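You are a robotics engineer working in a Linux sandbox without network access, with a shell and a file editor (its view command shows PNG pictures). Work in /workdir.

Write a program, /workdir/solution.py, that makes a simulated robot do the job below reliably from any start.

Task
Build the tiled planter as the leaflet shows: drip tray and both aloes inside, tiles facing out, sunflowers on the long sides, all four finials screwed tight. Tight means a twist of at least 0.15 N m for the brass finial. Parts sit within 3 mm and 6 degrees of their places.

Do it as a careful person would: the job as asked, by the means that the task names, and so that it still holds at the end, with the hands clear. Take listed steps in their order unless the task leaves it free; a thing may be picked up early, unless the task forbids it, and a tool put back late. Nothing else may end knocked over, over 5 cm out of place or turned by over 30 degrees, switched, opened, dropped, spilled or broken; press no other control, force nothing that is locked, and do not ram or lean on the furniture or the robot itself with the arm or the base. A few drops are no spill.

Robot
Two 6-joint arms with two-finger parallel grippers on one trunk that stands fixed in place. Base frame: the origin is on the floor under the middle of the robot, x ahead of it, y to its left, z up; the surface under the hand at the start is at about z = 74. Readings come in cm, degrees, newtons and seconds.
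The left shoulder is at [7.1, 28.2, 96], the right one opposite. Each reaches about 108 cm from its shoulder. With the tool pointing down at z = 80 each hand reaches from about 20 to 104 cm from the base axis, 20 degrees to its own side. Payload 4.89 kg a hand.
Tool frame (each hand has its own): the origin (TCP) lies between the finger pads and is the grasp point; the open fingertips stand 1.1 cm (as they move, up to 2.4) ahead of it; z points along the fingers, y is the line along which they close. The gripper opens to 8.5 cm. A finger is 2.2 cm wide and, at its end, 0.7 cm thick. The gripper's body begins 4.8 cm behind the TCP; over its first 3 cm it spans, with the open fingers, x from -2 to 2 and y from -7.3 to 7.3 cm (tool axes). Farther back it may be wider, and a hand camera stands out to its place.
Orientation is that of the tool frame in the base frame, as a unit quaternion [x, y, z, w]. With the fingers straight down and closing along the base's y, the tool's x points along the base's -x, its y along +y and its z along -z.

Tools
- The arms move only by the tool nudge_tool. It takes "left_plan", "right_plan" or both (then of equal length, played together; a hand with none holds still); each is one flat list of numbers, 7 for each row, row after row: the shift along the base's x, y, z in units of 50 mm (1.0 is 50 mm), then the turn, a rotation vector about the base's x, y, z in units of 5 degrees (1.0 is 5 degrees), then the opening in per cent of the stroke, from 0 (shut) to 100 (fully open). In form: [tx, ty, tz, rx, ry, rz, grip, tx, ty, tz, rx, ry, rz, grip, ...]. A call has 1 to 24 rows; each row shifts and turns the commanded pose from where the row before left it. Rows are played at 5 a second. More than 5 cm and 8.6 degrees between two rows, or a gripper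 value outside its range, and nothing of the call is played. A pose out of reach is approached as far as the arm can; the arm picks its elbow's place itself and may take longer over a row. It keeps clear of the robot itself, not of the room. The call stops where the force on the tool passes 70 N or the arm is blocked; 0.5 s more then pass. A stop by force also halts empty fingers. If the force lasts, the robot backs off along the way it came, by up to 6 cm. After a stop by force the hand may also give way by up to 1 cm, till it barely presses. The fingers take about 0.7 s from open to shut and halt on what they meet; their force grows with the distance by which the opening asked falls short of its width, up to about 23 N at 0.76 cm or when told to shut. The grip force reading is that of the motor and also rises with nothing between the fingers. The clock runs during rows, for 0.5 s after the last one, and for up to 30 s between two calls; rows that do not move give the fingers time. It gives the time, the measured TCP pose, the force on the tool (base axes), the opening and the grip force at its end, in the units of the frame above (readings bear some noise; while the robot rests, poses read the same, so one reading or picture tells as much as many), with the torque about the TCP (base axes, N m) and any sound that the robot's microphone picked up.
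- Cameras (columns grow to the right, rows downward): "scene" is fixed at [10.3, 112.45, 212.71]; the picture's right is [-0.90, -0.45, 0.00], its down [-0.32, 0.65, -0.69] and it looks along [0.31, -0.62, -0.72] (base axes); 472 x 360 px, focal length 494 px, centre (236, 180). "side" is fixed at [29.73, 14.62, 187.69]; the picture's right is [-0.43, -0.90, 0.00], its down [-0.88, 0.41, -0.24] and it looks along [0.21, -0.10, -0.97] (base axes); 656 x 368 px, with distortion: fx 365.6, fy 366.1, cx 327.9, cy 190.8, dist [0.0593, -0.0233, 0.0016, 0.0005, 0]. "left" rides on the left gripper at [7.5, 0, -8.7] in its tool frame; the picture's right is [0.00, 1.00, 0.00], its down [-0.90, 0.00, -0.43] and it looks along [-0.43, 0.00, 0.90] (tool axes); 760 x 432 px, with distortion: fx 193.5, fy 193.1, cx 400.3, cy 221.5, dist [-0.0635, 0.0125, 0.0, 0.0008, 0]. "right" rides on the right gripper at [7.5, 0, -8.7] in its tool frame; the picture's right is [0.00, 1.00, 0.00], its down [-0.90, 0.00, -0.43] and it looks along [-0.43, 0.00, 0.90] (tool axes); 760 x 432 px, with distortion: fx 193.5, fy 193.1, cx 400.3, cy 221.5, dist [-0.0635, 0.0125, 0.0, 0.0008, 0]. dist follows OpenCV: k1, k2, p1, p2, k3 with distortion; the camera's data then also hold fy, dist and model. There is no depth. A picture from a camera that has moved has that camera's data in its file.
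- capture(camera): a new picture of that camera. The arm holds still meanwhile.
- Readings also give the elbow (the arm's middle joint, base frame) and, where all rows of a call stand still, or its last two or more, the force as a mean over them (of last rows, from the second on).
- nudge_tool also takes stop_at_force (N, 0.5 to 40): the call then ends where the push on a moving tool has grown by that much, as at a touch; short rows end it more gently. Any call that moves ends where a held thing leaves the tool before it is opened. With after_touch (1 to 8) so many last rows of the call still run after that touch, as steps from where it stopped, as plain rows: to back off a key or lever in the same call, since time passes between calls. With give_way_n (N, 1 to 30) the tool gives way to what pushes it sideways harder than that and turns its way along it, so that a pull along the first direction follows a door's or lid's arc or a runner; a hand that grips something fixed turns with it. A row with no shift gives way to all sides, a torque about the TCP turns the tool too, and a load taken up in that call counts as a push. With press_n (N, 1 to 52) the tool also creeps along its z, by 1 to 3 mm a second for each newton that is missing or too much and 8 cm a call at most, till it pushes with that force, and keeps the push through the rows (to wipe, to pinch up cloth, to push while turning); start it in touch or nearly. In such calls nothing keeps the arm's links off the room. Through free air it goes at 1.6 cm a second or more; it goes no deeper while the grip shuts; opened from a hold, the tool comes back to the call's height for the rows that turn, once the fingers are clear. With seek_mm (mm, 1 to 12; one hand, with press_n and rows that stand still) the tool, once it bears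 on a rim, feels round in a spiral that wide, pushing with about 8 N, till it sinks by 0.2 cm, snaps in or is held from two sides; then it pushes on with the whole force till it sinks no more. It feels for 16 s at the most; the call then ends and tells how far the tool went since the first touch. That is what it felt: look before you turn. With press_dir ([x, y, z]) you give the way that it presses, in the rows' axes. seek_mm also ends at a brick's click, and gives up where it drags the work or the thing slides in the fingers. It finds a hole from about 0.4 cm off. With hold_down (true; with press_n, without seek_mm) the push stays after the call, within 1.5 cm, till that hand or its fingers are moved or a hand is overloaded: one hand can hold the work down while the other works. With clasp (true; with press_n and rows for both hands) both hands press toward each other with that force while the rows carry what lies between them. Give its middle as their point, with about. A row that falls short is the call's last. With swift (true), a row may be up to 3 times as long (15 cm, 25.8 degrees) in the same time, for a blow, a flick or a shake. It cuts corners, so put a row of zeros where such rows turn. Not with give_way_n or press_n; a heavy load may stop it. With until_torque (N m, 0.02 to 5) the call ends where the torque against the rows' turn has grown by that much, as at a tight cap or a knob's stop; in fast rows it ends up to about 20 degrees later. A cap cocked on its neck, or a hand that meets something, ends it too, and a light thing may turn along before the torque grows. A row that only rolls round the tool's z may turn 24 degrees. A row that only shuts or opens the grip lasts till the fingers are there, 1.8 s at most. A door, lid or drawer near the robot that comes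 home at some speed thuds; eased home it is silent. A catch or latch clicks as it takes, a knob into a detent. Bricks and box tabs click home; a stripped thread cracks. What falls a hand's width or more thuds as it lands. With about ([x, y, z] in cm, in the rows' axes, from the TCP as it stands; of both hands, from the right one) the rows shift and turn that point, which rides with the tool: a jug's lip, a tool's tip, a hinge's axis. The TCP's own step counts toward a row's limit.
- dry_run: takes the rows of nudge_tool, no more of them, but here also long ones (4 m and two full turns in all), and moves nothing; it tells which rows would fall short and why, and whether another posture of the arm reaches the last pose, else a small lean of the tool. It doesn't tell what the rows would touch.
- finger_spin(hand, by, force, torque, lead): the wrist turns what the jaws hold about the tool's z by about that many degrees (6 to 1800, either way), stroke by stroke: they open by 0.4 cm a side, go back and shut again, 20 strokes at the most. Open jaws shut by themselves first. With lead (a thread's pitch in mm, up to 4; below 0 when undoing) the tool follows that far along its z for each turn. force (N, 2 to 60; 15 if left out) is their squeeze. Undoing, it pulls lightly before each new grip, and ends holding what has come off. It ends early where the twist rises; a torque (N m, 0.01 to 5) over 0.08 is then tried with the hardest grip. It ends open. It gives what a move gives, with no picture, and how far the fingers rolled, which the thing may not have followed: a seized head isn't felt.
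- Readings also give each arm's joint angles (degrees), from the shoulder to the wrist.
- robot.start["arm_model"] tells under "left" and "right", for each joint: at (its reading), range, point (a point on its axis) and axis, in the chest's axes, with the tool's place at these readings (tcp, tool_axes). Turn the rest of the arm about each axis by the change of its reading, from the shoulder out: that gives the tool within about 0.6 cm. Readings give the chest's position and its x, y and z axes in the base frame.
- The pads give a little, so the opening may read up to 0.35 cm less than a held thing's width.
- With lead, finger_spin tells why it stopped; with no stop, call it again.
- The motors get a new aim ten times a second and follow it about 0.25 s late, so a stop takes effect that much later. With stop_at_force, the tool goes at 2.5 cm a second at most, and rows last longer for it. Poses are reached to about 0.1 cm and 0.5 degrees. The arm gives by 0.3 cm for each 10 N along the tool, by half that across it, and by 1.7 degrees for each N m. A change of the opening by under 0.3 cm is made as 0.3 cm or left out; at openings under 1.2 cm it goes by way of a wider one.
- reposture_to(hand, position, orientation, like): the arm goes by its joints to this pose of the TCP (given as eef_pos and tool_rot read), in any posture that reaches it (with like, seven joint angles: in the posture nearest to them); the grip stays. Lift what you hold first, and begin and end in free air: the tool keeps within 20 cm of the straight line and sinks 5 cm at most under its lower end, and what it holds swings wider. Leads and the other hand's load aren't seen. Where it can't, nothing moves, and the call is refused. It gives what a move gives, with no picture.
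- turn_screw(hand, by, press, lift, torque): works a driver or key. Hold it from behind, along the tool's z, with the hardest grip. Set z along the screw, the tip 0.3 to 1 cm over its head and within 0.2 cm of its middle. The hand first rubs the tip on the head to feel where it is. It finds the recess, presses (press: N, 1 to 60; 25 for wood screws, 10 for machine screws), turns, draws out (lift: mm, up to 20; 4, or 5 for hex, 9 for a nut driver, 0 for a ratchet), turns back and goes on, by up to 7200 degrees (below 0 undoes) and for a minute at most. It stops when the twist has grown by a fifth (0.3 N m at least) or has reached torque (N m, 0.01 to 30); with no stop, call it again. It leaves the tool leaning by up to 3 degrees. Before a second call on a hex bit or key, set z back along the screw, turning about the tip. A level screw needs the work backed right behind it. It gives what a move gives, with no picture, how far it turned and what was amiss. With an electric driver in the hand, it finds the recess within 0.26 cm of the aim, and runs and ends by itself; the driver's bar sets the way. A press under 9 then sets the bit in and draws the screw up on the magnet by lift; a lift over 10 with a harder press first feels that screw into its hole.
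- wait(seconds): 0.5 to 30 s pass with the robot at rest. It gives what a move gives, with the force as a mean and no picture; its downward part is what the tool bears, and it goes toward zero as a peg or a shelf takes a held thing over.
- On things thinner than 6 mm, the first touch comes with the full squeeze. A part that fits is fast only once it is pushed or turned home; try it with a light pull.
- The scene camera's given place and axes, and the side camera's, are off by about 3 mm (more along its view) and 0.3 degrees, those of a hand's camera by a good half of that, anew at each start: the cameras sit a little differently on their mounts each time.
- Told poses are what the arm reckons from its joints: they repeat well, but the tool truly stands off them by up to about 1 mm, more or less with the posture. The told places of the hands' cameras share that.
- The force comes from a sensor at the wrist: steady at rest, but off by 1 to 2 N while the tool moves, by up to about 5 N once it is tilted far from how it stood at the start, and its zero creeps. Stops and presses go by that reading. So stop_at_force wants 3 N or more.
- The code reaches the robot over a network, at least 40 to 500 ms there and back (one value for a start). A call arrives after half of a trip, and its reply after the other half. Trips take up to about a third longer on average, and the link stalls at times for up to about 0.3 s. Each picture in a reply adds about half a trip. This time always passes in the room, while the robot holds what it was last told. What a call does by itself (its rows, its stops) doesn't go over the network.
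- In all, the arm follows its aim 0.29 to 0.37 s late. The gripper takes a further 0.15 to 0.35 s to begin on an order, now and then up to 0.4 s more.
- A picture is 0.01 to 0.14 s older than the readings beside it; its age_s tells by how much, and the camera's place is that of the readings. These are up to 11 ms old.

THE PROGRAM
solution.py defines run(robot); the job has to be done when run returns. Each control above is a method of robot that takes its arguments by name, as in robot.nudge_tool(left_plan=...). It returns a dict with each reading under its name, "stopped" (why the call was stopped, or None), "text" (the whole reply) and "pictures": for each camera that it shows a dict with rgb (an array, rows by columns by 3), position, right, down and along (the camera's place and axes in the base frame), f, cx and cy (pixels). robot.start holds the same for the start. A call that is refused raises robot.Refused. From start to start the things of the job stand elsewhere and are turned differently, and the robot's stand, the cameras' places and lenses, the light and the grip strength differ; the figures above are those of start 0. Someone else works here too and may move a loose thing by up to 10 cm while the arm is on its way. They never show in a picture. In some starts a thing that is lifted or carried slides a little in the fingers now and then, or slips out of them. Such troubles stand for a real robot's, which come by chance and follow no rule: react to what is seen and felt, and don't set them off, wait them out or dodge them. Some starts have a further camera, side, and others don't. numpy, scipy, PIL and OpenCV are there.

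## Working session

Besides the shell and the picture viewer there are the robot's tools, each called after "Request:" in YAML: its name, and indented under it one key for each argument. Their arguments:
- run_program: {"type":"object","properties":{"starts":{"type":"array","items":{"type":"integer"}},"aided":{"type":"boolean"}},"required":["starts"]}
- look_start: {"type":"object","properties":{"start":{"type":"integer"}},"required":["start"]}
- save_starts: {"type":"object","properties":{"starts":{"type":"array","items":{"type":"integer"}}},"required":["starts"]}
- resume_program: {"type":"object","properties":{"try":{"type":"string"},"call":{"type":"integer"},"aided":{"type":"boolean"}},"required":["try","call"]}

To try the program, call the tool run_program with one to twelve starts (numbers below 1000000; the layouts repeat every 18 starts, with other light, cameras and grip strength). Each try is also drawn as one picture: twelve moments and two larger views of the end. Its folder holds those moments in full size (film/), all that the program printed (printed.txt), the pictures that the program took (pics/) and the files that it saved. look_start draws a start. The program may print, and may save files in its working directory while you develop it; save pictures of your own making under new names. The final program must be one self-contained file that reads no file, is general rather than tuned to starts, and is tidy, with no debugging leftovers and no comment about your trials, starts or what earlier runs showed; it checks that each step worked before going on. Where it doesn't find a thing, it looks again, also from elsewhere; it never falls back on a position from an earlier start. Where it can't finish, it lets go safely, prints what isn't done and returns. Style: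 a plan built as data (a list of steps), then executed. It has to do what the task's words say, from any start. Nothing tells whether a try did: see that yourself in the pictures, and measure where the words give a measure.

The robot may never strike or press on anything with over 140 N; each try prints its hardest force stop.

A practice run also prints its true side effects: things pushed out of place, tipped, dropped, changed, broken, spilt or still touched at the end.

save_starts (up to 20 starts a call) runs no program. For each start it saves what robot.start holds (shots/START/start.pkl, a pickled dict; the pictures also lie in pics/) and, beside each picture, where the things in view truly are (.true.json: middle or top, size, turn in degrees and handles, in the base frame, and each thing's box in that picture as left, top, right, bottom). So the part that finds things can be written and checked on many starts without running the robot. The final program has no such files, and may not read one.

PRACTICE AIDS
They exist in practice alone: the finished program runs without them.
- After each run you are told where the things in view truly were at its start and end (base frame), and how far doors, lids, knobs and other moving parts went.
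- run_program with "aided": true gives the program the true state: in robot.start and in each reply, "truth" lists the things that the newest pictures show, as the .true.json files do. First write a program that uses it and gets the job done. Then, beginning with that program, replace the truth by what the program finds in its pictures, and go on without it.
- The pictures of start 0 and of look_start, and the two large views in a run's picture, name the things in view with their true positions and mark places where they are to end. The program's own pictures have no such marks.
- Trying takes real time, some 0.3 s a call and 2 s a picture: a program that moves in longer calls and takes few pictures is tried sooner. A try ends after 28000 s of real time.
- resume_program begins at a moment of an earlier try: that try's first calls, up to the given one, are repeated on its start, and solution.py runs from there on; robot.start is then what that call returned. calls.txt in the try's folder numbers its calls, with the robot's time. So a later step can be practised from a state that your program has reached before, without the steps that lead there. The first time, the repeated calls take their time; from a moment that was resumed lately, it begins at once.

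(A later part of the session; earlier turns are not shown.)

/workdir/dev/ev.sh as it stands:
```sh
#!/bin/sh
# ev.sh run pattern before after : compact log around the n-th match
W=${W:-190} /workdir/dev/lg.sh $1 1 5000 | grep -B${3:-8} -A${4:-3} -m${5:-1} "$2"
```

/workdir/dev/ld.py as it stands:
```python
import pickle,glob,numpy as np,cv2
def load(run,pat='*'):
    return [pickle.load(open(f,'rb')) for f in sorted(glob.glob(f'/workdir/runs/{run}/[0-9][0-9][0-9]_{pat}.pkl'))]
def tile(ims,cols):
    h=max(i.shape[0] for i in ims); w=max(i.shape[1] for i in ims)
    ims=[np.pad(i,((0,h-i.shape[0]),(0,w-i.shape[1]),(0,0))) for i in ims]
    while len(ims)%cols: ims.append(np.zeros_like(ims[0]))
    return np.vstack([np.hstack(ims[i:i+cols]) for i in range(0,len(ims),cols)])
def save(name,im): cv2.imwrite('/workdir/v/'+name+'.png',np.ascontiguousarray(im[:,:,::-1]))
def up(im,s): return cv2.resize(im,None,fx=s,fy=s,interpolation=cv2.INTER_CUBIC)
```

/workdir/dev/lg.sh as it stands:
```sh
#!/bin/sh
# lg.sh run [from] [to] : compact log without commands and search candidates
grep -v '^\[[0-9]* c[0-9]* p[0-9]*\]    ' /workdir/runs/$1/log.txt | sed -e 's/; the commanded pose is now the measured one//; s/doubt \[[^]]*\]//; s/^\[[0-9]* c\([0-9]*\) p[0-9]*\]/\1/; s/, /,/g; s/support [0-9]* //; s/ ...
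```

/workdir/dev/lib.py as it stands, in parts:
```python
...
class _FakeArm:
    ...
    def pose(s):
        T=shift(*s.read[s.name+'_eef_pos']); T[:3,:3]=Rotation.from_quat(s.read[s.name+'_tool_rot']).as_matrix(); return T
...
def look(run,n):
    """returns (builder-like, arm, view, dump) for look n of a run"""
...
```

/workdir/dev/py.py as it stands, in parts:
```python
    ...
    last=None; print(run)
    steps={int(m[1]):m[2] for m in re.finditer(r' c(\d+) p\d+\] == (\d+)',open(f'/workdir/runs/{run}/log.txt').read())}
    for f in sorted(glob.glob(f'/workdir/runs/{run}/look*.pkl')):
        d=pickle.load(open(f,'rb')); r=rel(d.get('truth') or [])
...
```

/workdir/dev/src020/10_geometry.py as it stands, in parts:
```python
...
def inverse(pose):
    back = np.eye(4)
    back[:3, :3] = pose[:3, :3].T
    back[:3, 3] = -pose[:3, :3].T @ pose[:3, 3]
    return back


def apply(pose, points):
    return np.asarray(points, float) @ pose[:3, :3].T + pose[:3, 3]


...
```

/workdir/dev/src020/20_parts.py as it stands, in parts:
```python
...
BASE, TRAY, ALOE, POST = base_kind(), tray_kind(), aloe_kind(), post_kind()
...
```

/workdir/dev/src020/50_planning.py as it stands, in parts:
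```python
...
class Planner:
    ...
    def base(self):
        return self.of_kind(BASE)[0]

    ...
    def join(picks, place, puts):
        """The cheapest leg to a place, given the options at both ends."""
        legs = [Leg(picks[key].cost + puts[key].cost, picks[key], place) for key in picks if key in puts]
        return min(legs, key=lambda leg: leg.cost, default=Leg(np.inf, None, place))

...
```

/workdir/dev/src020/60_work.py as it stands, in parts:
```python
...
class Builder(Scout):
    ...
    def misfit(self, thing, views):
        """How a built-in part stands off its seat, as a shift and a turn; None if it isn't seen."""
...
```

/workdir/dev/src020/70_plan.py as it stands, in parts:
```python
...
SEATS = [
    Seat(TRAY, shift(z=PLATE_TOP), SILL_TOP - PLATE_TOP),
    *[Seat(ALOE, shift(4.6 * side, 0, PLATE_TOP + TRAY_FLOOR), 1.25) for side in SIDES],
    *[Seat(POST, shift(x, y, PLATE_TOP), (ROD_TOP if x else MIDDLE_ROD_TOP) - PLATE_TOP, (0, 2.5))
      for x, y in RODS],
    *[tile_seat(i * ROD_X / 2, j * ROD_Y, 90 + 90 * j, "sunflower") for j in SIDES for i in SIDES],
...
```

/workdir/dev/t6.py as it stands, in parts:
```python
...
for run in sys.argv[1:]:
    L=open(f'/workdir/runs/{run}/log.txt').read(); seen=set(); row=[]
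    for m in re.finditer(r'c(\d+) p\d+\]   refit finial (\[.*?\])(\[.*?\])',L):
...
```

```bash
cd /workdir && W=200 dev/lg.sh 020_start61 1 2000 | awk '/== 4 /,/== 7 /'
```

```text
78 == 4 fit tray 1 of 1 t212.8 cpu 48 mem 167
78 take tray [66.71,-27.78,74.0][0,0,83.5] right lean 0 cost 0.3 to [64.4,-8.69,75.83][0,0,177.9]
80   refit tray [66.62,-27.79,74.0][0,0,83.7] moved [-0.02,0.08,0][0,0,0.1] score 0.67 [] TRUTH d[-0.08,0.11,0] yaw -0 tilt 0/0
85   grasp opening 0.4 of 0.41 err [0.05,-0.01,-0.08][0,0.3,0.2] F [-0.8  0.5  0.1]
88   base [64.37,-8.68,74.0][0,0,177.9] moved [0.03,-0.01,0][0,0,0] z -0.03 score 0.68 TRUTH d[-0.13,0.12,0.05] yaw -0 tilt 0/0
92   insert tray left -0.04 lateral [-0.   -0.01] F [ 1.2 -0.5  1.8] TRUTH d[-0.03,-0.09,-0.01] yaw 0 tilt 0/0
96   base [64.38,-8.7,74.0][0,0,177.8] moved [-0.01,0.03,0][0,0,-0.1] z 0.05 score 0.62 TRUTH d[-0.12,0.1,0.05] yaw -0 tilt 0/0
96   misfit tray [0.1,-0.24,0.02][-0.6,0,0.2] score [0.69,0.65,0.43,0.29] TRUTH d[-0.02,-0.1,0.03] yaw -0 tilt 0/0
96 == 5 fit aloe 1 of 2 t250.5 cpu 48 mem 167
96 take aloe [56.97,-21.97,74.0][0,0,0] right lean 31 cost 5.4 to [68.98,-8.88,76.2][0,0,177.8]
98   refit aloe [56.98,-21.97,74.0][0,0,0] moved [0.02,0,0][0,0,0] score 0.83 [] TRUTH d[-0.02,0.13,0.02] yaw 3 tilt 0/0
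103   grasp opening 5.54 of 5.6 err [-0.07,-0.03,0.03][-0.1,0.1,0] F [ 0.  -1.1  0.7]
106   base [64.41,-8.62,74.0][0,0,177.9] moved [-0.03,-0.08,0][0,0,0.1] z -0.04 score 0.66 TRUTH d[-0.09,0.18,0.05] yaw -0 tilt 0/0
109   insert aloe left 0.01 lateral [ 0.05 -0.01] F [ 0.4 -0.7  2.6] TRUTH d[0.06,0,0.03] yaw 4 tilt 0/0
113   base [64.44,-8.63,74.0][0,0,177.8] moved [-0.03,0,0][0,0,-0.1] z -0.05 score 0.64 TRUTH d[-0.06,0.17,0.05] yaw -0 tilt 0/0
113   misfit aloe [0,-0.13,0.19][-0.1,0,0.1] score [0.8,0.76,0.7,0.43] TRUTH d[-0.06,0,0.03] yaw 34 tilt 0/0
113 == 6 fit aloe 2 of 2 t288.5 cpu 49 mem 167
113 take aloe [58.81,-42.01,74.0][0,0,0] right lean 31 cost 5.8 to [59.84,-8.45,76.2][0,0,177.8]
115   refit aloe [58.79,-42.07,74.0][0,0,0] moved [-0.02,-0.05,0][0,0,0] score 0.84 [] TRUTH d[-0.01,0.13,0.02] yaw 10 tilt 0/0
118   grasp opening 5.54 of 5.6 err [-0.03,0.06,-0.04][0,0.1,0] F [0.3 0.  0.3]
122   base [64.35,-8.65,74.0][0,0,177.9] moved [0.09,0.03,0][0,0,0] z -0.03 score 0.60 TRUTH d[-0.15,0.15,0.05] yaw -0 tilt 0/0
127   insert aloe left -0.02 lateral [0.04 0.05] F [-0.3 -0.4  2.2] TRUTH d[-0.01,-0.03,0.01] yaw -5 tilt 0/0
131   base [64.35,-8.65,74.0][0,0,177.8] moved [0,0,0][0,0,0] z -0.05 score 0.61 TRUTH d[-0.15,0.15,0.05] yaw -0 tilt 0/0
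131   misfit aloe [0.04,-0.21,0.01][-0.1,0,-0.1] score [0.83,0.73,0.65,0.44] TRUTH d[-0.05,-0.07,0.03] yaw -35 tilt 0/0
131 == 7 fit post 1 of 6 t329.7 cpu 50 mem 167
```

```bash
cd /workdir && cat runs/020_start56/printed.txt | head -5; tail -3 runs/020_start56/calls.txt; cat > dev/er.py <<'E'
import sys,glob,pickle,numpy as np
RX,RY=9.15,4.573
S={'tray':[(0,0)],'aloe':[(-4.6,0),(4.6,0)],'post':[(i*RX,j*RY) for i in(-1,0,1) for j in(-1,1)],'tile':[(i*RX/2,j*RY) for i in(-1,1) for j in(-1,1)]+[(-RX,0),(RX,0)]}
A={k:[] for k in S}
def frame(t):
    # base frame from base + posts (averages out the rounding)
    b=[o for o in t if 'base' in o['name']][0]; c=np.array(b['centre'][:2]); a=np.radians(b['yaw'])
    P=np.array([o['centre'][:2] for o in t if 'post' in o['name']]+[c])
    for _ in range(2):
        R=np.array([[np.cos(a),np.sin(a)],[-np.sin(a),np.cos(a)]]); L=(P-c)@R.T; Q=np.array(S['post']+[(0,0)]); Q=Q[np.linalg.norm(L[:,None]-Q,axis=2).argmin(1)]
        a+=np.sum(Q[:,0]*(L-L.mean(0))[:,1]-Q[:,1]*(L-L.mean(0))[:,0])/np.sum((Q-Q.mean(0))**2); c=c+(L-Q).mean(0)@R
    return c,a,R
for pat in sys.argv[1:]:
  for d in sorted(glob.glob('/workdir/runs/%s*'%pat)):
    best=None
    for f in sorted(glob.glob(d+'/step*.pkl'))[::-1]:
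        t=[o for o in pickle.load(open(f,'rb'))['truth'] or [] if isinstance(o,dict)]
        if int(f[-6:-4])>=13 and any('base' in o['name'] for o in t) and (best is None or len(t)>len(best)): best=t
    if not best: continue
    c,a,R=frame(best); row={k:[] for k in S}
    for o in best:
        k=o['name'].split()[-1]
        if k in S:
            l=R@(np.array(o['centre'][:2])-c); e=min((l-s for s in S[k]),key=np.linalg.norm)
            if np.linalg.norm(e)<1.5: row[k].append((*e,(o['yaw']-np.degrees(a)+45)%90-45)); A[k].append(row[k][-1])
    f=lambda k:' '.join('(%+.2f %+.2f)'%r[:2] for r in row[k])
    m=lambda k:'%d max %.2f %.0f°'%(len(row[k]),max([np.hypot(*r[:2]) for r in row[k]],default=0),max([abs(r[2]) for r in row[k]],default=0))
    print(d.split('/')[-1],'tray',f('tray'),'aloe',f('aloe'),'post',m('post'),'tile',m('tile'))
for k,v in A.items(): v=np.array(v); print(k,'mean',v[:,:2].mean(0).round(3),'rms',np.sqrt((v[:,:2]**2).mean(0)).round(3),'max',np.hypot(*v.T[:2]).max().round(2))
E
python3 dev/er.py 020 017
```

```text
The planter is built.
661 1908.2 s capture
662 1909.7 s nudge_tool
663 1914.2 s nudge_tool
020_start55 tray (-0.05 -0.06) aloe (-0.03 +0.07) (-0.08 +0.03) post 6 max 0.07 1° tile 6 max 0.11 0°
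020_start56 tray (+0.19 -0.01) aloe (+0.12 +0.23) (+0.09 -0.10) post 6 max 0.10 0° tile 6 max 0.15 1°
020_start57 tray (-0.03 -0.01) aloe (+0.07 +0.01) (-0.11 +0.16) post 6 max 0.08 1° tile 6 max 0.12 0°
020_start58 tray (+0.09 -0.01) aloe (+0.09 +0.11) (+0.10 +0.15) post 6 max 0.10 2° tile 6 max 0.14 1°
020_start59 tray (+0.01 +0.06) aloe (-0.25 -0.10) (-0.00 -0.24) post 6 max 0.09 3° tile 6 max 0.12 1°
020_start60 tray (+0.01 -0.13) aloe (+0.00 +0.13) (-0.02 +0.11) post 6 max 0.09 2° tile 6 max 0.20 1°
020_start61 tray (-0.01 -0.19) aloe (-0.02 -0.02) (-0.01 -0.15) post 6 max 0.09 1° tile 6 max 0.13 1°
020_start62 tray (-0.09 -0.00) aloe (+0.03 -0.01) (+0.09 -0.10) post 6 max 0.10 2° tile 6 max 0.14 1°
020_start63 tray (-0.00 -0.06) aloe (-0.10 -0.03) (-0.01 -0.08) post 6 max 0.09 3° tile 6 max 0.14 1°
020_start64 tray (+0.06 -0.11) aloe (-0.10 +0.02) (-0.02 +0.01) post 6 max 0.08 2° tile 6 max 0.13 2°
020_start65 tray (+0.01 +0.01) aloe (-0.12 -0.26) (-0.04 -0.03) post 6 max 0.12 3° tile 6 max 0.12 1°
020_start66 tray (+0.03 +0.12) aloe (-0.11 -0.03) (+0.14 -0.03) post 6 max 0.09 2° tile 6 max 0.17 1°
017_start43 tray (-0.06 +0.04) aloe (-0.06 +0.07) (-0.06 +0.11) post 6 max 0.12 1° tile 0 max 0.00 0°
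017_start44 tray (-0.16 -0.09) aloe (-0.05 -0.08) (+0.00 -0.07) post 6 max 0.08 1° tile 0 max 0.00 0°
017_start45 tray (-0.14 +0.02) aloe (-0.04 +0.06) (-0.05 -0.13) post 6 max 0.08 0° tile 0 max 0.00 0°
017_start47 tray (-0.09 +0.02) aloe (-0.16 +0.21) (-0.10 +0.02) post 6 max 0.10 1° tile 0 max 0.00 0°
017_start48 tray (-0.12 +0.21) aloe (-0.23 -0.00) (+0.11 +0.34) post 6 max 0.11 2° tile 0 max 0.00 0°
017_start49 tray (+0.07 -0.11) aloe (-0.00 -0.10) (+0.14 -0.13) post 6 max 0.10 0° tile 0 max 0.00 0°
017_start50 tray (+0.01 +0.11) aloe (+0.01 -0.02) (+0.01 +0.10) post 6 max 0.08 0° tile 0 max 0.00 0°
017_start51 tray (+0.06 -0.05) aloe (+0.05 +0.22) (+0.15 -0.02) post 6 max 0.08 1° tile 0 max 0.00 0°
017_start52 tray (+0.02 -0.06) aloe (+0.02 -0.24) (-0.01 -0.01) post 6 max 0.14 0° tile 0 max 0.00 0°
017_start53 tray (+0.07 +0.01) aloe (+0.19 +0.12) (+0.06 -0.01) post 6 max 0.08 1° tile 0 max 0.00 0°
017_start54 tray (-0.10 +0.01) aloe (-0.10 +0.12) (-0.10 +0.01) post 6 max 0.06 0° tile 0 max 0.00 0°
tray mean [-0.009 -0.012] rms [0.083 0.088] max 0.24
aloe mean [-0.011  0.009] rms [0.096 0.126] max 0.36
post mean [ 0.    -0.003] rms [0.045 0.042] max 0.14
tile mean [-0.007 -0.006] rms [0.061 0.065] max 0.2
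```

```bash
cd /workdir/dev && export OMP_NUM_THREADS=1 OPENBLAS_NUM_THREADS=1 && cat > al.py <<'E'
from lib import *
import re
out=[]
for s in map(int,sys.argv[2:]):
    run='%s_start%d'%('020' if s>54 else '017',s)
    log=open(f'/workdir/runs/{run}/log.txt').read()
    c={int(m[2]):int(m[1]) for m in re.finditer(r'c(\d+) p\d+\] == (\d+) ',log)}
    for f in sorted(glob.glob(f'/workdir/runs/{run}/look*.pkl')):
        n=int(f[-8:-4])
        if not c[4]<n<=c.get(11,0): continue
        b,arm,v,d=look(run,n)
        if np.linalg.norm((arm.pose[:3,3]-b.base.middle)[:2])>16: continue
        T=[o for o in d['truth'] if isinstance(o,dict)]
        tb=[o for o in T if 'base' in o['name']]
        if not tb: continue
        for th in b.things:
            if th.seat and th.kind in (TRAY,ALOE):
                to=[o for o in T if th.kind.name in o['name']]
                if not to: continue
                to=min(to,key=lambda o:np.linalg.norm(th.middle-o['centre']))
                if np.linalg.norm(th.middle-to['centre'])>2: continue
                e=b.misfit(th,[v])
                if e is None: continue
                R=b.base.pose[:2,:2].T
                true=R@(np.array(to['centre'][:2])-tb[0]['centre'][:2])-th.seat.pose[:2,3]
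                eye=apply(inverse(b.base.pose),v.eye)-th.seat.pose[:3,3]
                out.append((s,n,th.kind.name,[x is th.seat for x in SEATS].index(True),e,true,eye,arm.name,sum(bool(t.seat) for t in b.things)))
_pk.dump(out,open(sys.argv[1],'wb'))
E
(python3 al.py /tmp/al1.pkl 55 56 57 58 59 60 43 44 45 47 48 > /tmp/al1.txt 2>&1 &) ; python3 al.py /tmp/al2.pkl 62 63 64 65 66 49 50 51 52 53 54 2>&1 | tail -3; sleep 20; tail -3 /tmp/al1.txt
cat > al2.py <<'E'
import pickle,numpy as np,collections,sys
D=sum([pickle.load(open(f,'rb')) for f in ('/tmp/al1.pkl','/tmp/al2.pkl')],[])
for k in ('tray','aloe'):
    G=collections.defaultdict(list)
    for r in D:
        if r[2]==k: G[r[0],r[3]].append(r)
    res=[];dev=[]
    for key,rs in G.items():
        E=np.array([r[4][:2] for r in rs]); T=np.array([r[5] for r in rs]); res.append(E.mean(0)-T.mean(0))
        for r in rs:
            u=r[6][:2]/np.linalg.norm(r[6][:2]); d=r[4][:2]-T.mean(0); dev.append((d@u,d@[-u[1],u[0]],np.linalg.norm(r[6][:2]),r[6][2],r[4][2],*(r[4][:2]-E.mean(0))))
    res=np.array(res);dev=np.array(dev)
    print(k,len(G),len(dev),'mean-of-views vs truth rms',np.sqrt((res**2).mean(0)).round(3),'max',np.hypot(*res.T).max().round(2))
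    print(' single: radial mean/std',dev[:,0].mean().round(3),dev[:,0].std().round(3),'tang',dev[:,1].mean().round(3),dev[:,1].std().round(3),'z',dev[:,4].mean().round(3),dev[:,4].std().round(3),'scatter xy',dev[:,5:].std(0).round(3))
    for lo,hi in ((0,6),(6,10),(10,14),(14,30)):
        m=(dev[:,2]>=lo)&(dev[:,2]<hi)
        if m.any(): print('  dist',lo,hi,m.sum(),'radial %.3f %.3f tang %.3f %.3f z %.2f'%(dev[m,0].mean(),dev[m,0].std(),dev[m,1].mean(),dev[m,1].std(),dev[m,4].mean()))
E
python3 al2.py
```

```text
    _pk.dump(out,open(sys.argv[1],'wb'))
    ^^^
NameError: name '_pk' is not defined
    _pk.dump(out,open(sys.argv[1],'wb'))
    ^^^
NameError: name '_pk' is not definedTraceback (most recent call last):
  File "/workdir/dev/al2.py", line 2, in <module>
    D=sum([pickle.load(open(f,'rb')) for f in ('/tmp/al1.pkl','/tmp/al2.pkl')],[])
                       ~~~~^^^^^^^^
FileNotFoundError: [Errno 2] No such file or directory: '/tmp/al1.pkl'
```

```bash
cd /workdir/dev && export OMP_NUM_THREADS=1 OPENBLAS_NUM_THREADS=1 && sed -i 's/_pk.dump/pickle.dump/' al.py && cat > al.sh <<'E'
python3 al.py /tmp/al1.pkl 55 56 57 58 59 60 43 44 45 47 48 > /tmp/al1.txt 2>&1 &
python3 al.py /tmp/al2.pkl 62 63 64 65 66 49 50 51 52 53 54 2>&1 | tail -3; wait; tail -3 /tmp/al1.txt; python3 al2.py
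E
time sh al.sh
```

```text
tray 22 301 mean-of-views vs truth rms [0.068 0.046] max 0.17
 single: radial mean/std 0.059 0.121 tang -0.008 0.07 z 0.048 0.144 scatter xy [0.108 0.068]
  dist 0 6 136 radial 0.086 0.125 tang -0.004 0.063 z 0.06
  dist 6 10 75 radial 0.042 0.094 tang -0.019 0.053 z 0.05
  dist 10 14 32 radial 0.013 0.112 tang -0.019 0.048 z 0.05
  dist 14 30 58 radial 0.041 0.133 tang 0.001 0.103 z 0.03
aloe 44 452 mean-of-views vs truth rms [0.045 0.043] max 0.11
 single: radial mean/std 0.024 0.06 tang -0.007 0.049 z 0.123 0.148 scatter xy [0.036 0.039]
  dist 0 6 173 radial 0.036 0.049 tang 0.002 0.042 z 0.18
  dist 6 10 64 radial 0.029 0.044 tang 0.007 0.039 z 0.07
  dist 10 14 149 radial 0.011 0.067 tang -0.019 0.054 z 0.08
  dist 14 30 66 radial 0.013 0.072 tang -0.018 0.056 z 0.12
real	0m52.883s
user	1m42.997s
sys	0m1.411s
```

```bash
cd /workdir && cat > dev/dr.py <<'E'
import sys,glob,pickle,numpy as np
for d in sorted(glob.glob('/workdir/runs/%s*'%sys.argv[1])):
    prev={};out=[]
    for f in sorted(glob.glob(d+'/step*.pkl')):
        n=int(f[-6:-4]); t=[o for o in pickle.load(open(f,'rb'))['truth'] or [] if isinstance(o,dict)]
        b=[o for o in t if 'base' in o['name']]
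        if n<5 or not b: continue
        b=b[0]; a=np.radians(b['yaw']); R=np.array([[np.cos(a),np.sin(a)],[-np.sin(a),np.cos(a)]])
        for o in t:
            if 'aloe' in o['name'] or 'tray' in o['name']:
                l=R@(np.array(o['centre'][:2])-b['centre'][:2])
                if abs(l[1])<1 and abs(l[0])<6:
                    k=(o['name'][-4:],int(round(l[0]/4.6))); yaw=o['yaw']-b['yaw']
                    if k in prev and (np.linalg.norm(l-prev[k][0])>0.19 or abs((yaw-prev[k][1]+180)%360-180)>2.5): out.append((n-1,k,(l-prev[k][0]).round(2).tolist(),yaw-prev[k][1])); prev[k]=l,yaw
                    prev.setdefault(k,(l,yaw))
    print(d[-8:],out)
E
python3 dev/dr.py 020; python3 dev/dr.py 017 | grep -v "\[\]$"; for s in 58 59; do W=210 dev/ev.sh 020_start$s "SETBACK stand the base" 7 6; echo; done; W=210 dev/ev.sh 020_start58 "SETBACK screw on finial 4" 20 5
```

```text
_start55 []
_start56 []
_start57 [(21, ('aloe', -1), [-0.11, -0.19], -2.0)]
_start58 []
_start59 []
_start60 [(22, ('aloe', 1), [-0.11, 0.17], 0.0)]
_start61 []
_start62 []
_start63 []
_start64 []
_start65 []
_start66 []
56   grasp opening 2.48 of 2.48 err [0.06,0.05,0.06][0,0.1,0] F [ 1.4 -0.4 -1.9]
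64 take base [79.61,0.61,74.0][0,0,145.2] left lean 0 cost 0.0 to [73.61,3.61,74.0][0,0,145.2]
67   base [79.61,0.51,74.0][0,0,145.2] moved [-0.05,0.08,0][0,0,0] z 0.01 score 0.72 TRUTH d[0.21,-0.09,0.05] yaw 0 tilt 0/0
71   grasp opening 0.6 of 0.52 err [-0.03,-0.03,-0.03][0.1,-0.1,0] F [-1.4 -2.   0.3]
78 MISMATCH planter base [74.6,2.8,80.1] yaw -45.0 tilt 0 by 1.3
78   base [73.61,3.61,74.0][0,0,145.2] moved [0,0,0][0,0,0] z -0.02 score 0.29 TRUTH d[-0.99,0.81,0.05] yaw 10 tilt 0/0
78   base [73.61,3.61,74.0][0,0,145.2] moved [0,0,0][0,0,0] z -0.07 score 0.32 TRUTH d[-0.99,0.81,0.05] yaw 10 tilt 0/0
78 SETBACK stand the base within reach: the base did not arrive at its site 
85 found base at [74.73,2.79,74.0][0,0,135.0] TRUTH d[0.13,-0.01,0.05] yaw 0 tilt 0/0
85 site [74.73,2.79,74.0][0,0,135.0] -> [73.23,4.29,74.0][0,0,135.0] cost 10.1
85 take base [74.73,2.79,74.0][0,0,135.0] left lean 0 cost 0.1 to [73.23,4.29,74.0][0,0,135.0]
88   base [74.76,2.74,74.0][0,0,135.1] moved [-0.06,0.01,0][0,0,0] z -0.01 score 0.71 TRUTH d[0.16,-0.06,0.05] yaw 0 tilt 0/0
93   grasp opening 0.6 of 0.52 err [-0.06,-0.02,0.01][0,-0.1,0.1] F [-2.1 -1.6 -1. ]
100   base [73.25,4.27,74.0][0,0,135.1] moved [-0.03,0,0][0,0,0.1] z -0.00 score 0.69 TRUTH d[0.15,-0.03,0.05] yaw 0 tilt 0/0

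77   grasp opening 2.52 of 2.48 err [-0.02,0.07,-0.01][-0.2,-0.1,0] F [-0.5 -1.3  0. ]
84 take base [74.77,-14.4,74.0][0,0,103.6] right lean 0 cost 0.6 to [68.77,-9.9,74.0][0,0,53.6]
88   base [74.8,-14.41,74.0][0,0,103.5] moved [-0.01,-0.03,0][0,0,-0.1] z -0.00 score 0.66 TRUTH d[0.1,-0.01,0.05] yaw -1 tilt 0/0
93   grasp opening 0.59 of 0.52 err [-0.02,0.07,0.02][0.1,0.3,0] F [-2.  -1.2  0.2]
100 MISMATCH planter base [69.0,-9.2,80.1] yaw 71.0 tilt 0 by 0.7
100   base [68.77,-9.9,74.0][0,0,53.6] moved [0,0,0][0,0,0] z 0.10 score 0.25 TRUTH d[-0.23,-0.7,0.05] yaw -17 tilt 0/0
100   base [68.77,-9.9,74.0][0,0,53.6] moved [0,0,0][0,0,0] z 0.04 score 0.26 TRUTH d[-0.23,-0.7,0.05] yaw -17 tilt 0/0
100 SETBACK stand the base within reach: the base did not arrive at its site 
107 found base at [69.09,-9.23,74.0][0,0,71.3] TRUTH d[0.09,-0.03,0.05] yaw 0 tilt 0/0
107 site [69.09,-9.23,74.0][0,0,71.3] -> [69.09,-9.23,74.0][0,0,51.3] cost 9.7
107 take base [69.09,-9.23,74.0][0,0,71.3] right lean 0 cost 0.2 to [69.09,-9.23,74.0][0,0,51.3]
109   base [69.09,-9.24,74.0][0,0,71.3] moved [-0.02,0,0][0,0,-0.1] z 0.02 score 0.71 TRUTH d[0.09,-0.04,0.05] yaw 0 tilt 0/0
114   grasp opening 0.59 of 0.52 err [0,0.05,0.01][-0.2,0,-0.1] F [-2.7  0.8 -0.1]
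121   base [69.14,-9.22,74.0][0,0,51.3] moved [0.04,-0.03,0][0,0,0] z 0.03 score 0.73 TRUTH d[0.14,-0.02,0.05] yaw 0 tilt 0/0

615   grasp opening 2.48 of 2.48 err [0,0.02,0][-0.2,-0.2,0.3] F [1.4 0.5 2.5]
619 take finial [59.0,-42.98,75.22][-101.2,41.3,101.2] right lean 45 cost 7.7 to [58.0,-38.0,74.0][0,0,135.6]
622   refit finial [59.18,-42.61,75.22][-102.9,39.3,102.9] moved [0,-0.39,0.13][-2.6,0,0] score 0.60 [] 
622   refit finial [59.17,-42.59,75.22][-103.1,39.2,103.1] moved [0,-0.4,0.15][-2.8,0,0] score 0.61 [0.61,0.39,0.57] 
622 take finial [59.17,-42.59,75.22][-103.1,39.2,103.1] right lean 45 cost 7.7 to [58.0,-38.0,74.0][0,0,135.6]
624   refit finial [59.41,-42.57,75.22][-108.1,32.8,108.1] moved [0,-0.17,-0.16][-7.9,0,0] score 0.60 [] 
624   refit finial [59.2,-42.83,75.22][-99.4,43.4,99.4] moved [0,0.16,-0.18][5.5,0,0] score 0.60 [0.6,0.36,0.5] 
624 take finial [59.2,-42.83,75.22][-99.4,43.4,99.4] right lean 45 cost 7.7 to [58.0,-38.0,74.0][0,0,135.6]
626   refit finial [59.25,-42.67,75.22][-102.7,39.5,102.7] moved [0,-0.14,0.08][-5.1,0,0] score 0.66 [] 
626 take finial [59.25,-42.67,75.22][-102.7,39.5,102.7] right lean 45 cost 7.7 to [58.0,-38.0,74.0][0,0,135.6]
628   refit finial [59.22,-42.83,75.22][-99.7,43.1,99.7] moved [0,0.15,-0.08][4.7,0,0] score 0.62 [] 
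628 take finial [59.22,-42.83,75.22][-99.7,43.1,99.7] right lean 45 cost 7.7 to [58.0,-38.0,74.0][0,0,135.6]
630   refit finial [59.28,-42.68,75.22][-103.9,38.2,103.9] moved [0,-0.15,0.07][-6.4,0,0] score 0.63 [] 
630 take finial [59.28,-42.68,75.22][-103.9,38.2,103.9] right lean 45 cost 7.7 to [58.0,-38.0,74.0][0,0,135.6]
632   refit finial [59.22,-42.72,75.22][-101.1,41.5,101.1] moved [0,0.07,0.02][4.3,0,0] score 0.65 [] 
632 take finial [59.22,-42.72,75.22][-101.1,41.5,101.1] right lean 45 cost 7.7 to [58.0,-38.0,74.0][0,0,135.6]
634   refit finial [59.35,-42.58,75.22][-106.8,34.5,106.8] moved [0,-0.19,0.01][-8.8,0,0] score 0.60 [] 
634   refit finial [59.28,-42.61,75.22][-104.9,36.9,104.9] moved [0,-0.12,0.04][-5.8,0,0] score 0.62 [0.62,0.36,0.56] 
634 take finial [59.28,-42.61,75.22][-104.9,36.9,104.9] right lean 45 cost 7.7 to [58.0,-38.0,74.0][0,0,135.6]
636   refit finial [59.22,-42.71,75.22][-102.2,40.1,102.2] moved [0,0.11,-0.01][4.1,0,0] score 0.63 [] 
636 SETBACK screw on finial 4 of 4: the finial could not be located well enough 
636 take finial [59.22,-42.71,75.22][-102.2,40.1,102.2] right lean 45 cost 9.2 to [58.0,-38.0,74.0][0,0,135.6]
638   refit finial [59.2,-42.78,75.22][-101.1,41.4,101.1] moved [0,0.07,-0.03][1.7,0,0] score 0.58 [] 
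638   refit finial [59.16,-42.74,75.22][-101.2,41.3,101.2] moved [0,0.07,0.02][1.5,0,0] score 0.62 [0.62,0.41,0.54] 
641   grasp opening 2.45 of 2.48 err [0.03,-0.01,0][-0.1,0.1,0] F [ 0.5 -1.1  2.8]
648 take finial [58.0,-38.0,74.0][0,0,135.6] right lean 0 cost 1.5 to [63.51,7.64,85.78][0,0,135.6]
```

```bash
cd /workdir && cat > dev/dr2.py <<'E'
import sys,glob,pickle,numpy as np
for d in sys.argv[1:]:
    last=None
    for f in sorted(glob.glob('/workdir/runs/%s/step*.pkl'%d)):
        n=int(f[-6:-4]); t=[o for o in pickle.load(open(f,'rb'))['truth'] or [] if isinstance(o,dict)]
        if n<7: continue
        row=[(o['name'][-4:],o['centre'][:2],o['yaw']) for o in t if o['name'][-4:] in('base','aloe')]
        if row!=last: print(d,n,row)
        last=row
E
python3 dev/dr2.py 020_start57 020_start60; grep -n "def neighbours" -A8 src/*.py; grep -n "def resting_freedom" -A10 src/*.py
```

```text
020_start57 7 [('base', [74.8, 6.2], -177.0), ('aloe', [79.3, 6.3], -153.0), ('aloe', [70.3, 5.8], -115.0)]
020_start57 11 [('base', [74.8, 6.1], -177.0), ('aloe', [79.3, 6.3], -153.0), ('aloe', [70.3, 5.8], -115.0)]
020_start57 22 [('base', [74.8, 6.1], -177.0), ('aloe', [79.4, 6.4], -155.0), ('aloe', [70.3, 5.7], -117.0)]
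020_start57 24 [('base', [74.7, 6.1], -177.0), ('aloe', [79.3, 6.4], -155.0), ('aloe', [70.2, 5.7], -117.0)]
020_start57 25 [('base', [74.8, 6.1], -177.0), ('aloe', [79.3, 6.4], -155.0), ('aloe', [70.3, 5.7], -117.0)]
020_start57 26 [('base', [74.8, 6.1], -177.0), ('aloe', [79.3, 6.3], -155.0), ('aloe', [70.3, 5.7], -117.0)]
020_start60 7 [('base', [67.4, 3.4], -94.0), ('aloe', [67.0, -1.3], 61.0), ('aloe', [67.8, 7.9], -37.0)]
020_start60 8 [('base', [67.4, 3.3], -95.0), ('aloe', [67.0, -1.3], 60.0), ('aloe', [67.8, 7.9], -37.0)]
020_start60 9 [('base', [67.3, 3.3], -94.0), ('aloe', [67.0, -1.4], 61.0), ('aloe', [67.7, 7.8], -37.0)]
020_start60 23 [('base', [67.3, 3.2], -95.0), ('aloe', [67.0, -1.4], 60.0), ('aloe', [67.7, 7.8], -37.0)]
020_start60 24 [('base', [67.2, 3.2], -95.0), ('aloe', [66.9, -1.5], 60.0), ('aloe', [67.7, 7.7], -38.0)]
020_start60 25 [('base', [67.2, 3.2], -95.0), ('aloe', [66.9, -1.4], 60.0), ('aloe', [67.7, 7.8], -37.0)]
020_start60 26 [('base', [67.2, 3.2], -94.0), ('aloe', [66.9, -1.4], 61.0), ('aloe', [67.6, 7.8], -37.0)]
src/35_finding.py:62:def neighbours(body, bodies):
src/35_finding.py-63-    return [other for other in bodies if other is not body and
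src/35_finding.py-64-            np.linalg.norm(other.middle - body.middle) < body.shape.radius + other.shape.radius + 14]
src/35_finding.py-65-
src/35_finding.py-66-
src/35_finding.py-67-def stance_of(thing):
src/35_finding.py-68-    """The stance that a thing is nearest to."""
src/35_finding.py-69-    ups = (thing.pose @ np.array(thing.kind.turns))[:, 2, :3]
src/35_finding.py-70-    return max(thing.kind.stances or BASE.stances,
src/35_finding.py:74:def resting_freedom(body, spread, sway=0.0):
src/35_finding.py-75-    """The freedom of a thing on the table; `sway` allows for the arm's errors in height and tilt."""
src/35_finding.py-76-    twist = min(np.degrees(spread / np.linalg.norm(np.ptp(body.corners, axis=0)[:2])) * 2.5, 20)
src/35_finding.py-77-    if not stance_of(body).period:
src/35_finding.py-78-        twist = 0
src/35_finding.py-79-    return Freedom([body], "pose", [spread, spread, sway, 2 * sway, 2 * sway, twist], level_axes(body))
src/35_finding.py-80-
src/35_finding.py-81-
src/35_finding.py-82-def search_grid(freedom):
src/35_finding.py-83-    """Steps to try along a freedom's first two axes."""
src/35_finding.py-84-    steps = np.linspace(-1.5, 1.5, 9)
```

```bash
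cd /workdir && awk '/== 21 /,/== 22 /' runs/020_start57/log.txt | sed -e 's/^\[[0-9]* c\([0-9]*\) p[0-9]*\]/\1/; s/, /,/g; s/t[0-9.]* \[/[/' | cut -c1-170; for s in 55 56 57 58 59 60 61 62 63 64 65 66; do grep "take frame" runs/020_start$s/log.txt | tail -1 | sed 's/.*\] \(left\|right\)/\1/' | cut -c1-30 | tr '\n' '|'; done
```

```text
438 == 21 fit frame 1 of 1 t882.6 cpu 67 mem 165
438 take frame [98.23,-30.49,74.0][0.0,0.0,78.6] right lean 12 cost 9.6 to [74.8,6.0,84.03][0.0,0.0,2.4]
439     left nudge [] [45.92,43.01,107.95][-0.0,-179.9,0.2] o4.13 F[0.2,-0.2,-0.3] M[0.03,0.04,-0.01]   
440     right nudge [] [97.78,-30.39,78.55][16.6,167.2,-1.7] o3.85 F[-0.2,-0.1,0.5] M[-0.02,-0.01,0.02]   
441   refit frame [98.22,-30.41,74.0][0.0,0.0,78.5] moved [0.08,0.03,0.0][0.0,0.0,-0.1] score 0.58 [] 
441   refit frame [98.22,-30.41,74.0][0.0,0.0,78.5] moved [0.08,0.03,0.0][0.0,0.0,-0.1] score 0.58 [] 
442     right nudge ['stop_'] [97.75,-30.31,78.66][16.7,167.2,-1.7] o3.85 F[0.0,0.0,0.4] M[-0.03,0.02,0.02]   
443     right nudge ['stop_'] [97.77,-30.33,76.83][16.7,167.2,-1.7] o3.85 F[-0.3,0.5,0.6] M[-0.09,-0.02,0.02]   
444     right nudge [] [97.77,-30.32,76.83][17.4,167.1,-1.7] o2.2 F[-1.0,0.7,0.5] M[-0.19,-0.01,-0.01]   
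444   grasp opening 2.2 of 2.2 err [-0.02,-0.0,-0.03][-0.0,0.0,0.4] F [-1.   0.7  0.5]
445     right nudge [] [97.76,-30.35,79.36][17.4,167.1,-1.9] o2.2 F[-0.1,0.2,-1.5] M[-0.06,-0.01,0.01]   
446     right nudge [] [74.85,5.5,93.69][-123.6,118.7,12.8] o2.2 F[0.3,-0.2,-1.2] M[-0.01,0.03,0.0]   
447   base [74.78,6.02,74.0][0.0,0.0,2.6] moved [-0.01,0.02,0.0][0.0,0.0,0.3] z -0.03 score 0.57 support 895 TRUTH d[-0.02,-0.08,0.05] yaw -0 tilt 0/0
448     right nudge ['stop_'] [74.82,5.62,90.75][-124.1,118.2,12.8] o2.2 F[0.3,-0.1,-0.8] M[-0.03,0.03,0.0]   
449     right nudge ['stop_'] [74.83,5.6,90.7][-123.8,118.1,13.6] o2.2 F[0.0,0.2,-1.2] M[-0.07,-0.01,-0.01]   
450     right nudge ['stop_'] [74.82,5.61,90.7][-123.8,118.1,13.6] o2.2 F[0.2,0.2,-1.1] M[-0.07,0.01,0.0]   
451     right nudge ['stop_'] [74.87,5.53,89.1][-123.9,118.0,13.2] o2.2 F[-0.4,-0.5,0.4] M[-0.01,0.1,0.04] stopped in row 12 (right hand): the force on the tool changed b
451   insert frame left 2.24 lateral [ 0.06 -0.03] F [-0.4 -0.5  0.4] 
452     right nudge ['press','seek_','press'] [74.83,5.66,86.94][-124.4,117.0,16.7] o2.2 F[0.4,0.6,0.3] M[-0.1,-0.01,0.02] stopped in row 4 (right hand): it sank and bear
452   seek stopped in row 4 (right hand): it sank and bears again,or is held from two sides; the commanded pose is now the measured one lateral [0.02 0.1  0.08]
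453     right nudge ['stop_'] [74.88,5.67,86.92][-124.2,116.8,16.5] o2.2 F[-0.3,0.2,2.8] M[-0.11,-0.13,0.01]   
453   insert frame left 0.06 lateral [0.07 0.11] F [-0.3  0.2  2.8] 
454     right nudge [] [74.88,5.67,86.93][-124.1,116.7,16.3] o2.62 F[0.1,0.4,0.2] M[-0.1,0.0,0.01]   
455     right nudge [] [74.89,5.67,92.24][-124.3,117.3,16.7] o2.62 F[0.8,0.1,-0.8] M[-0.01,0.11,0.01]   
456     right nudge [] [74.89,5.67,92.24][-124.3,117.3,16.7] o5.04 F[0.8,0.1,-0.8] M[-0.01,0.1,0.01]   
457   base [74.83,6.0,74.0][0.0,0.0,2.8] moved [0.05,-0.02,0.0][0.0,0.0,0.1] z 0.05 score 0.53 support 509 TRUTH d[0.03,-0.1,0.05] yaw -0 tilt 0/0
457   misfit frame [0.01,-0.04,0.12][-0.2,0.0,0.4] score [0.75,0.71,0.43,0.31] support 519 
457 == 22 screw on finial 1 of 4 t923.1 cpu 68 mem 165
right lean 28 cost 10.8 to [75|right lean 28 cost 10.8 to [75|right lean 12 cost 9.6 to [74.|right lean 23 cost 9.8 to [73.|right lean 23 cost 8.2 to [69.|right lean 23 cost 9.7 to [67.|right lean 0 cost 7.8 to [64.1|right lean 0 cost 8.8 to [66.1|right lean 23 cost 8.3 to [67.|right lean 23 cost 10.0 to [74|right lean 28 cost 10.8 to [74|right lean 28 cost 10.7 to [76|
```

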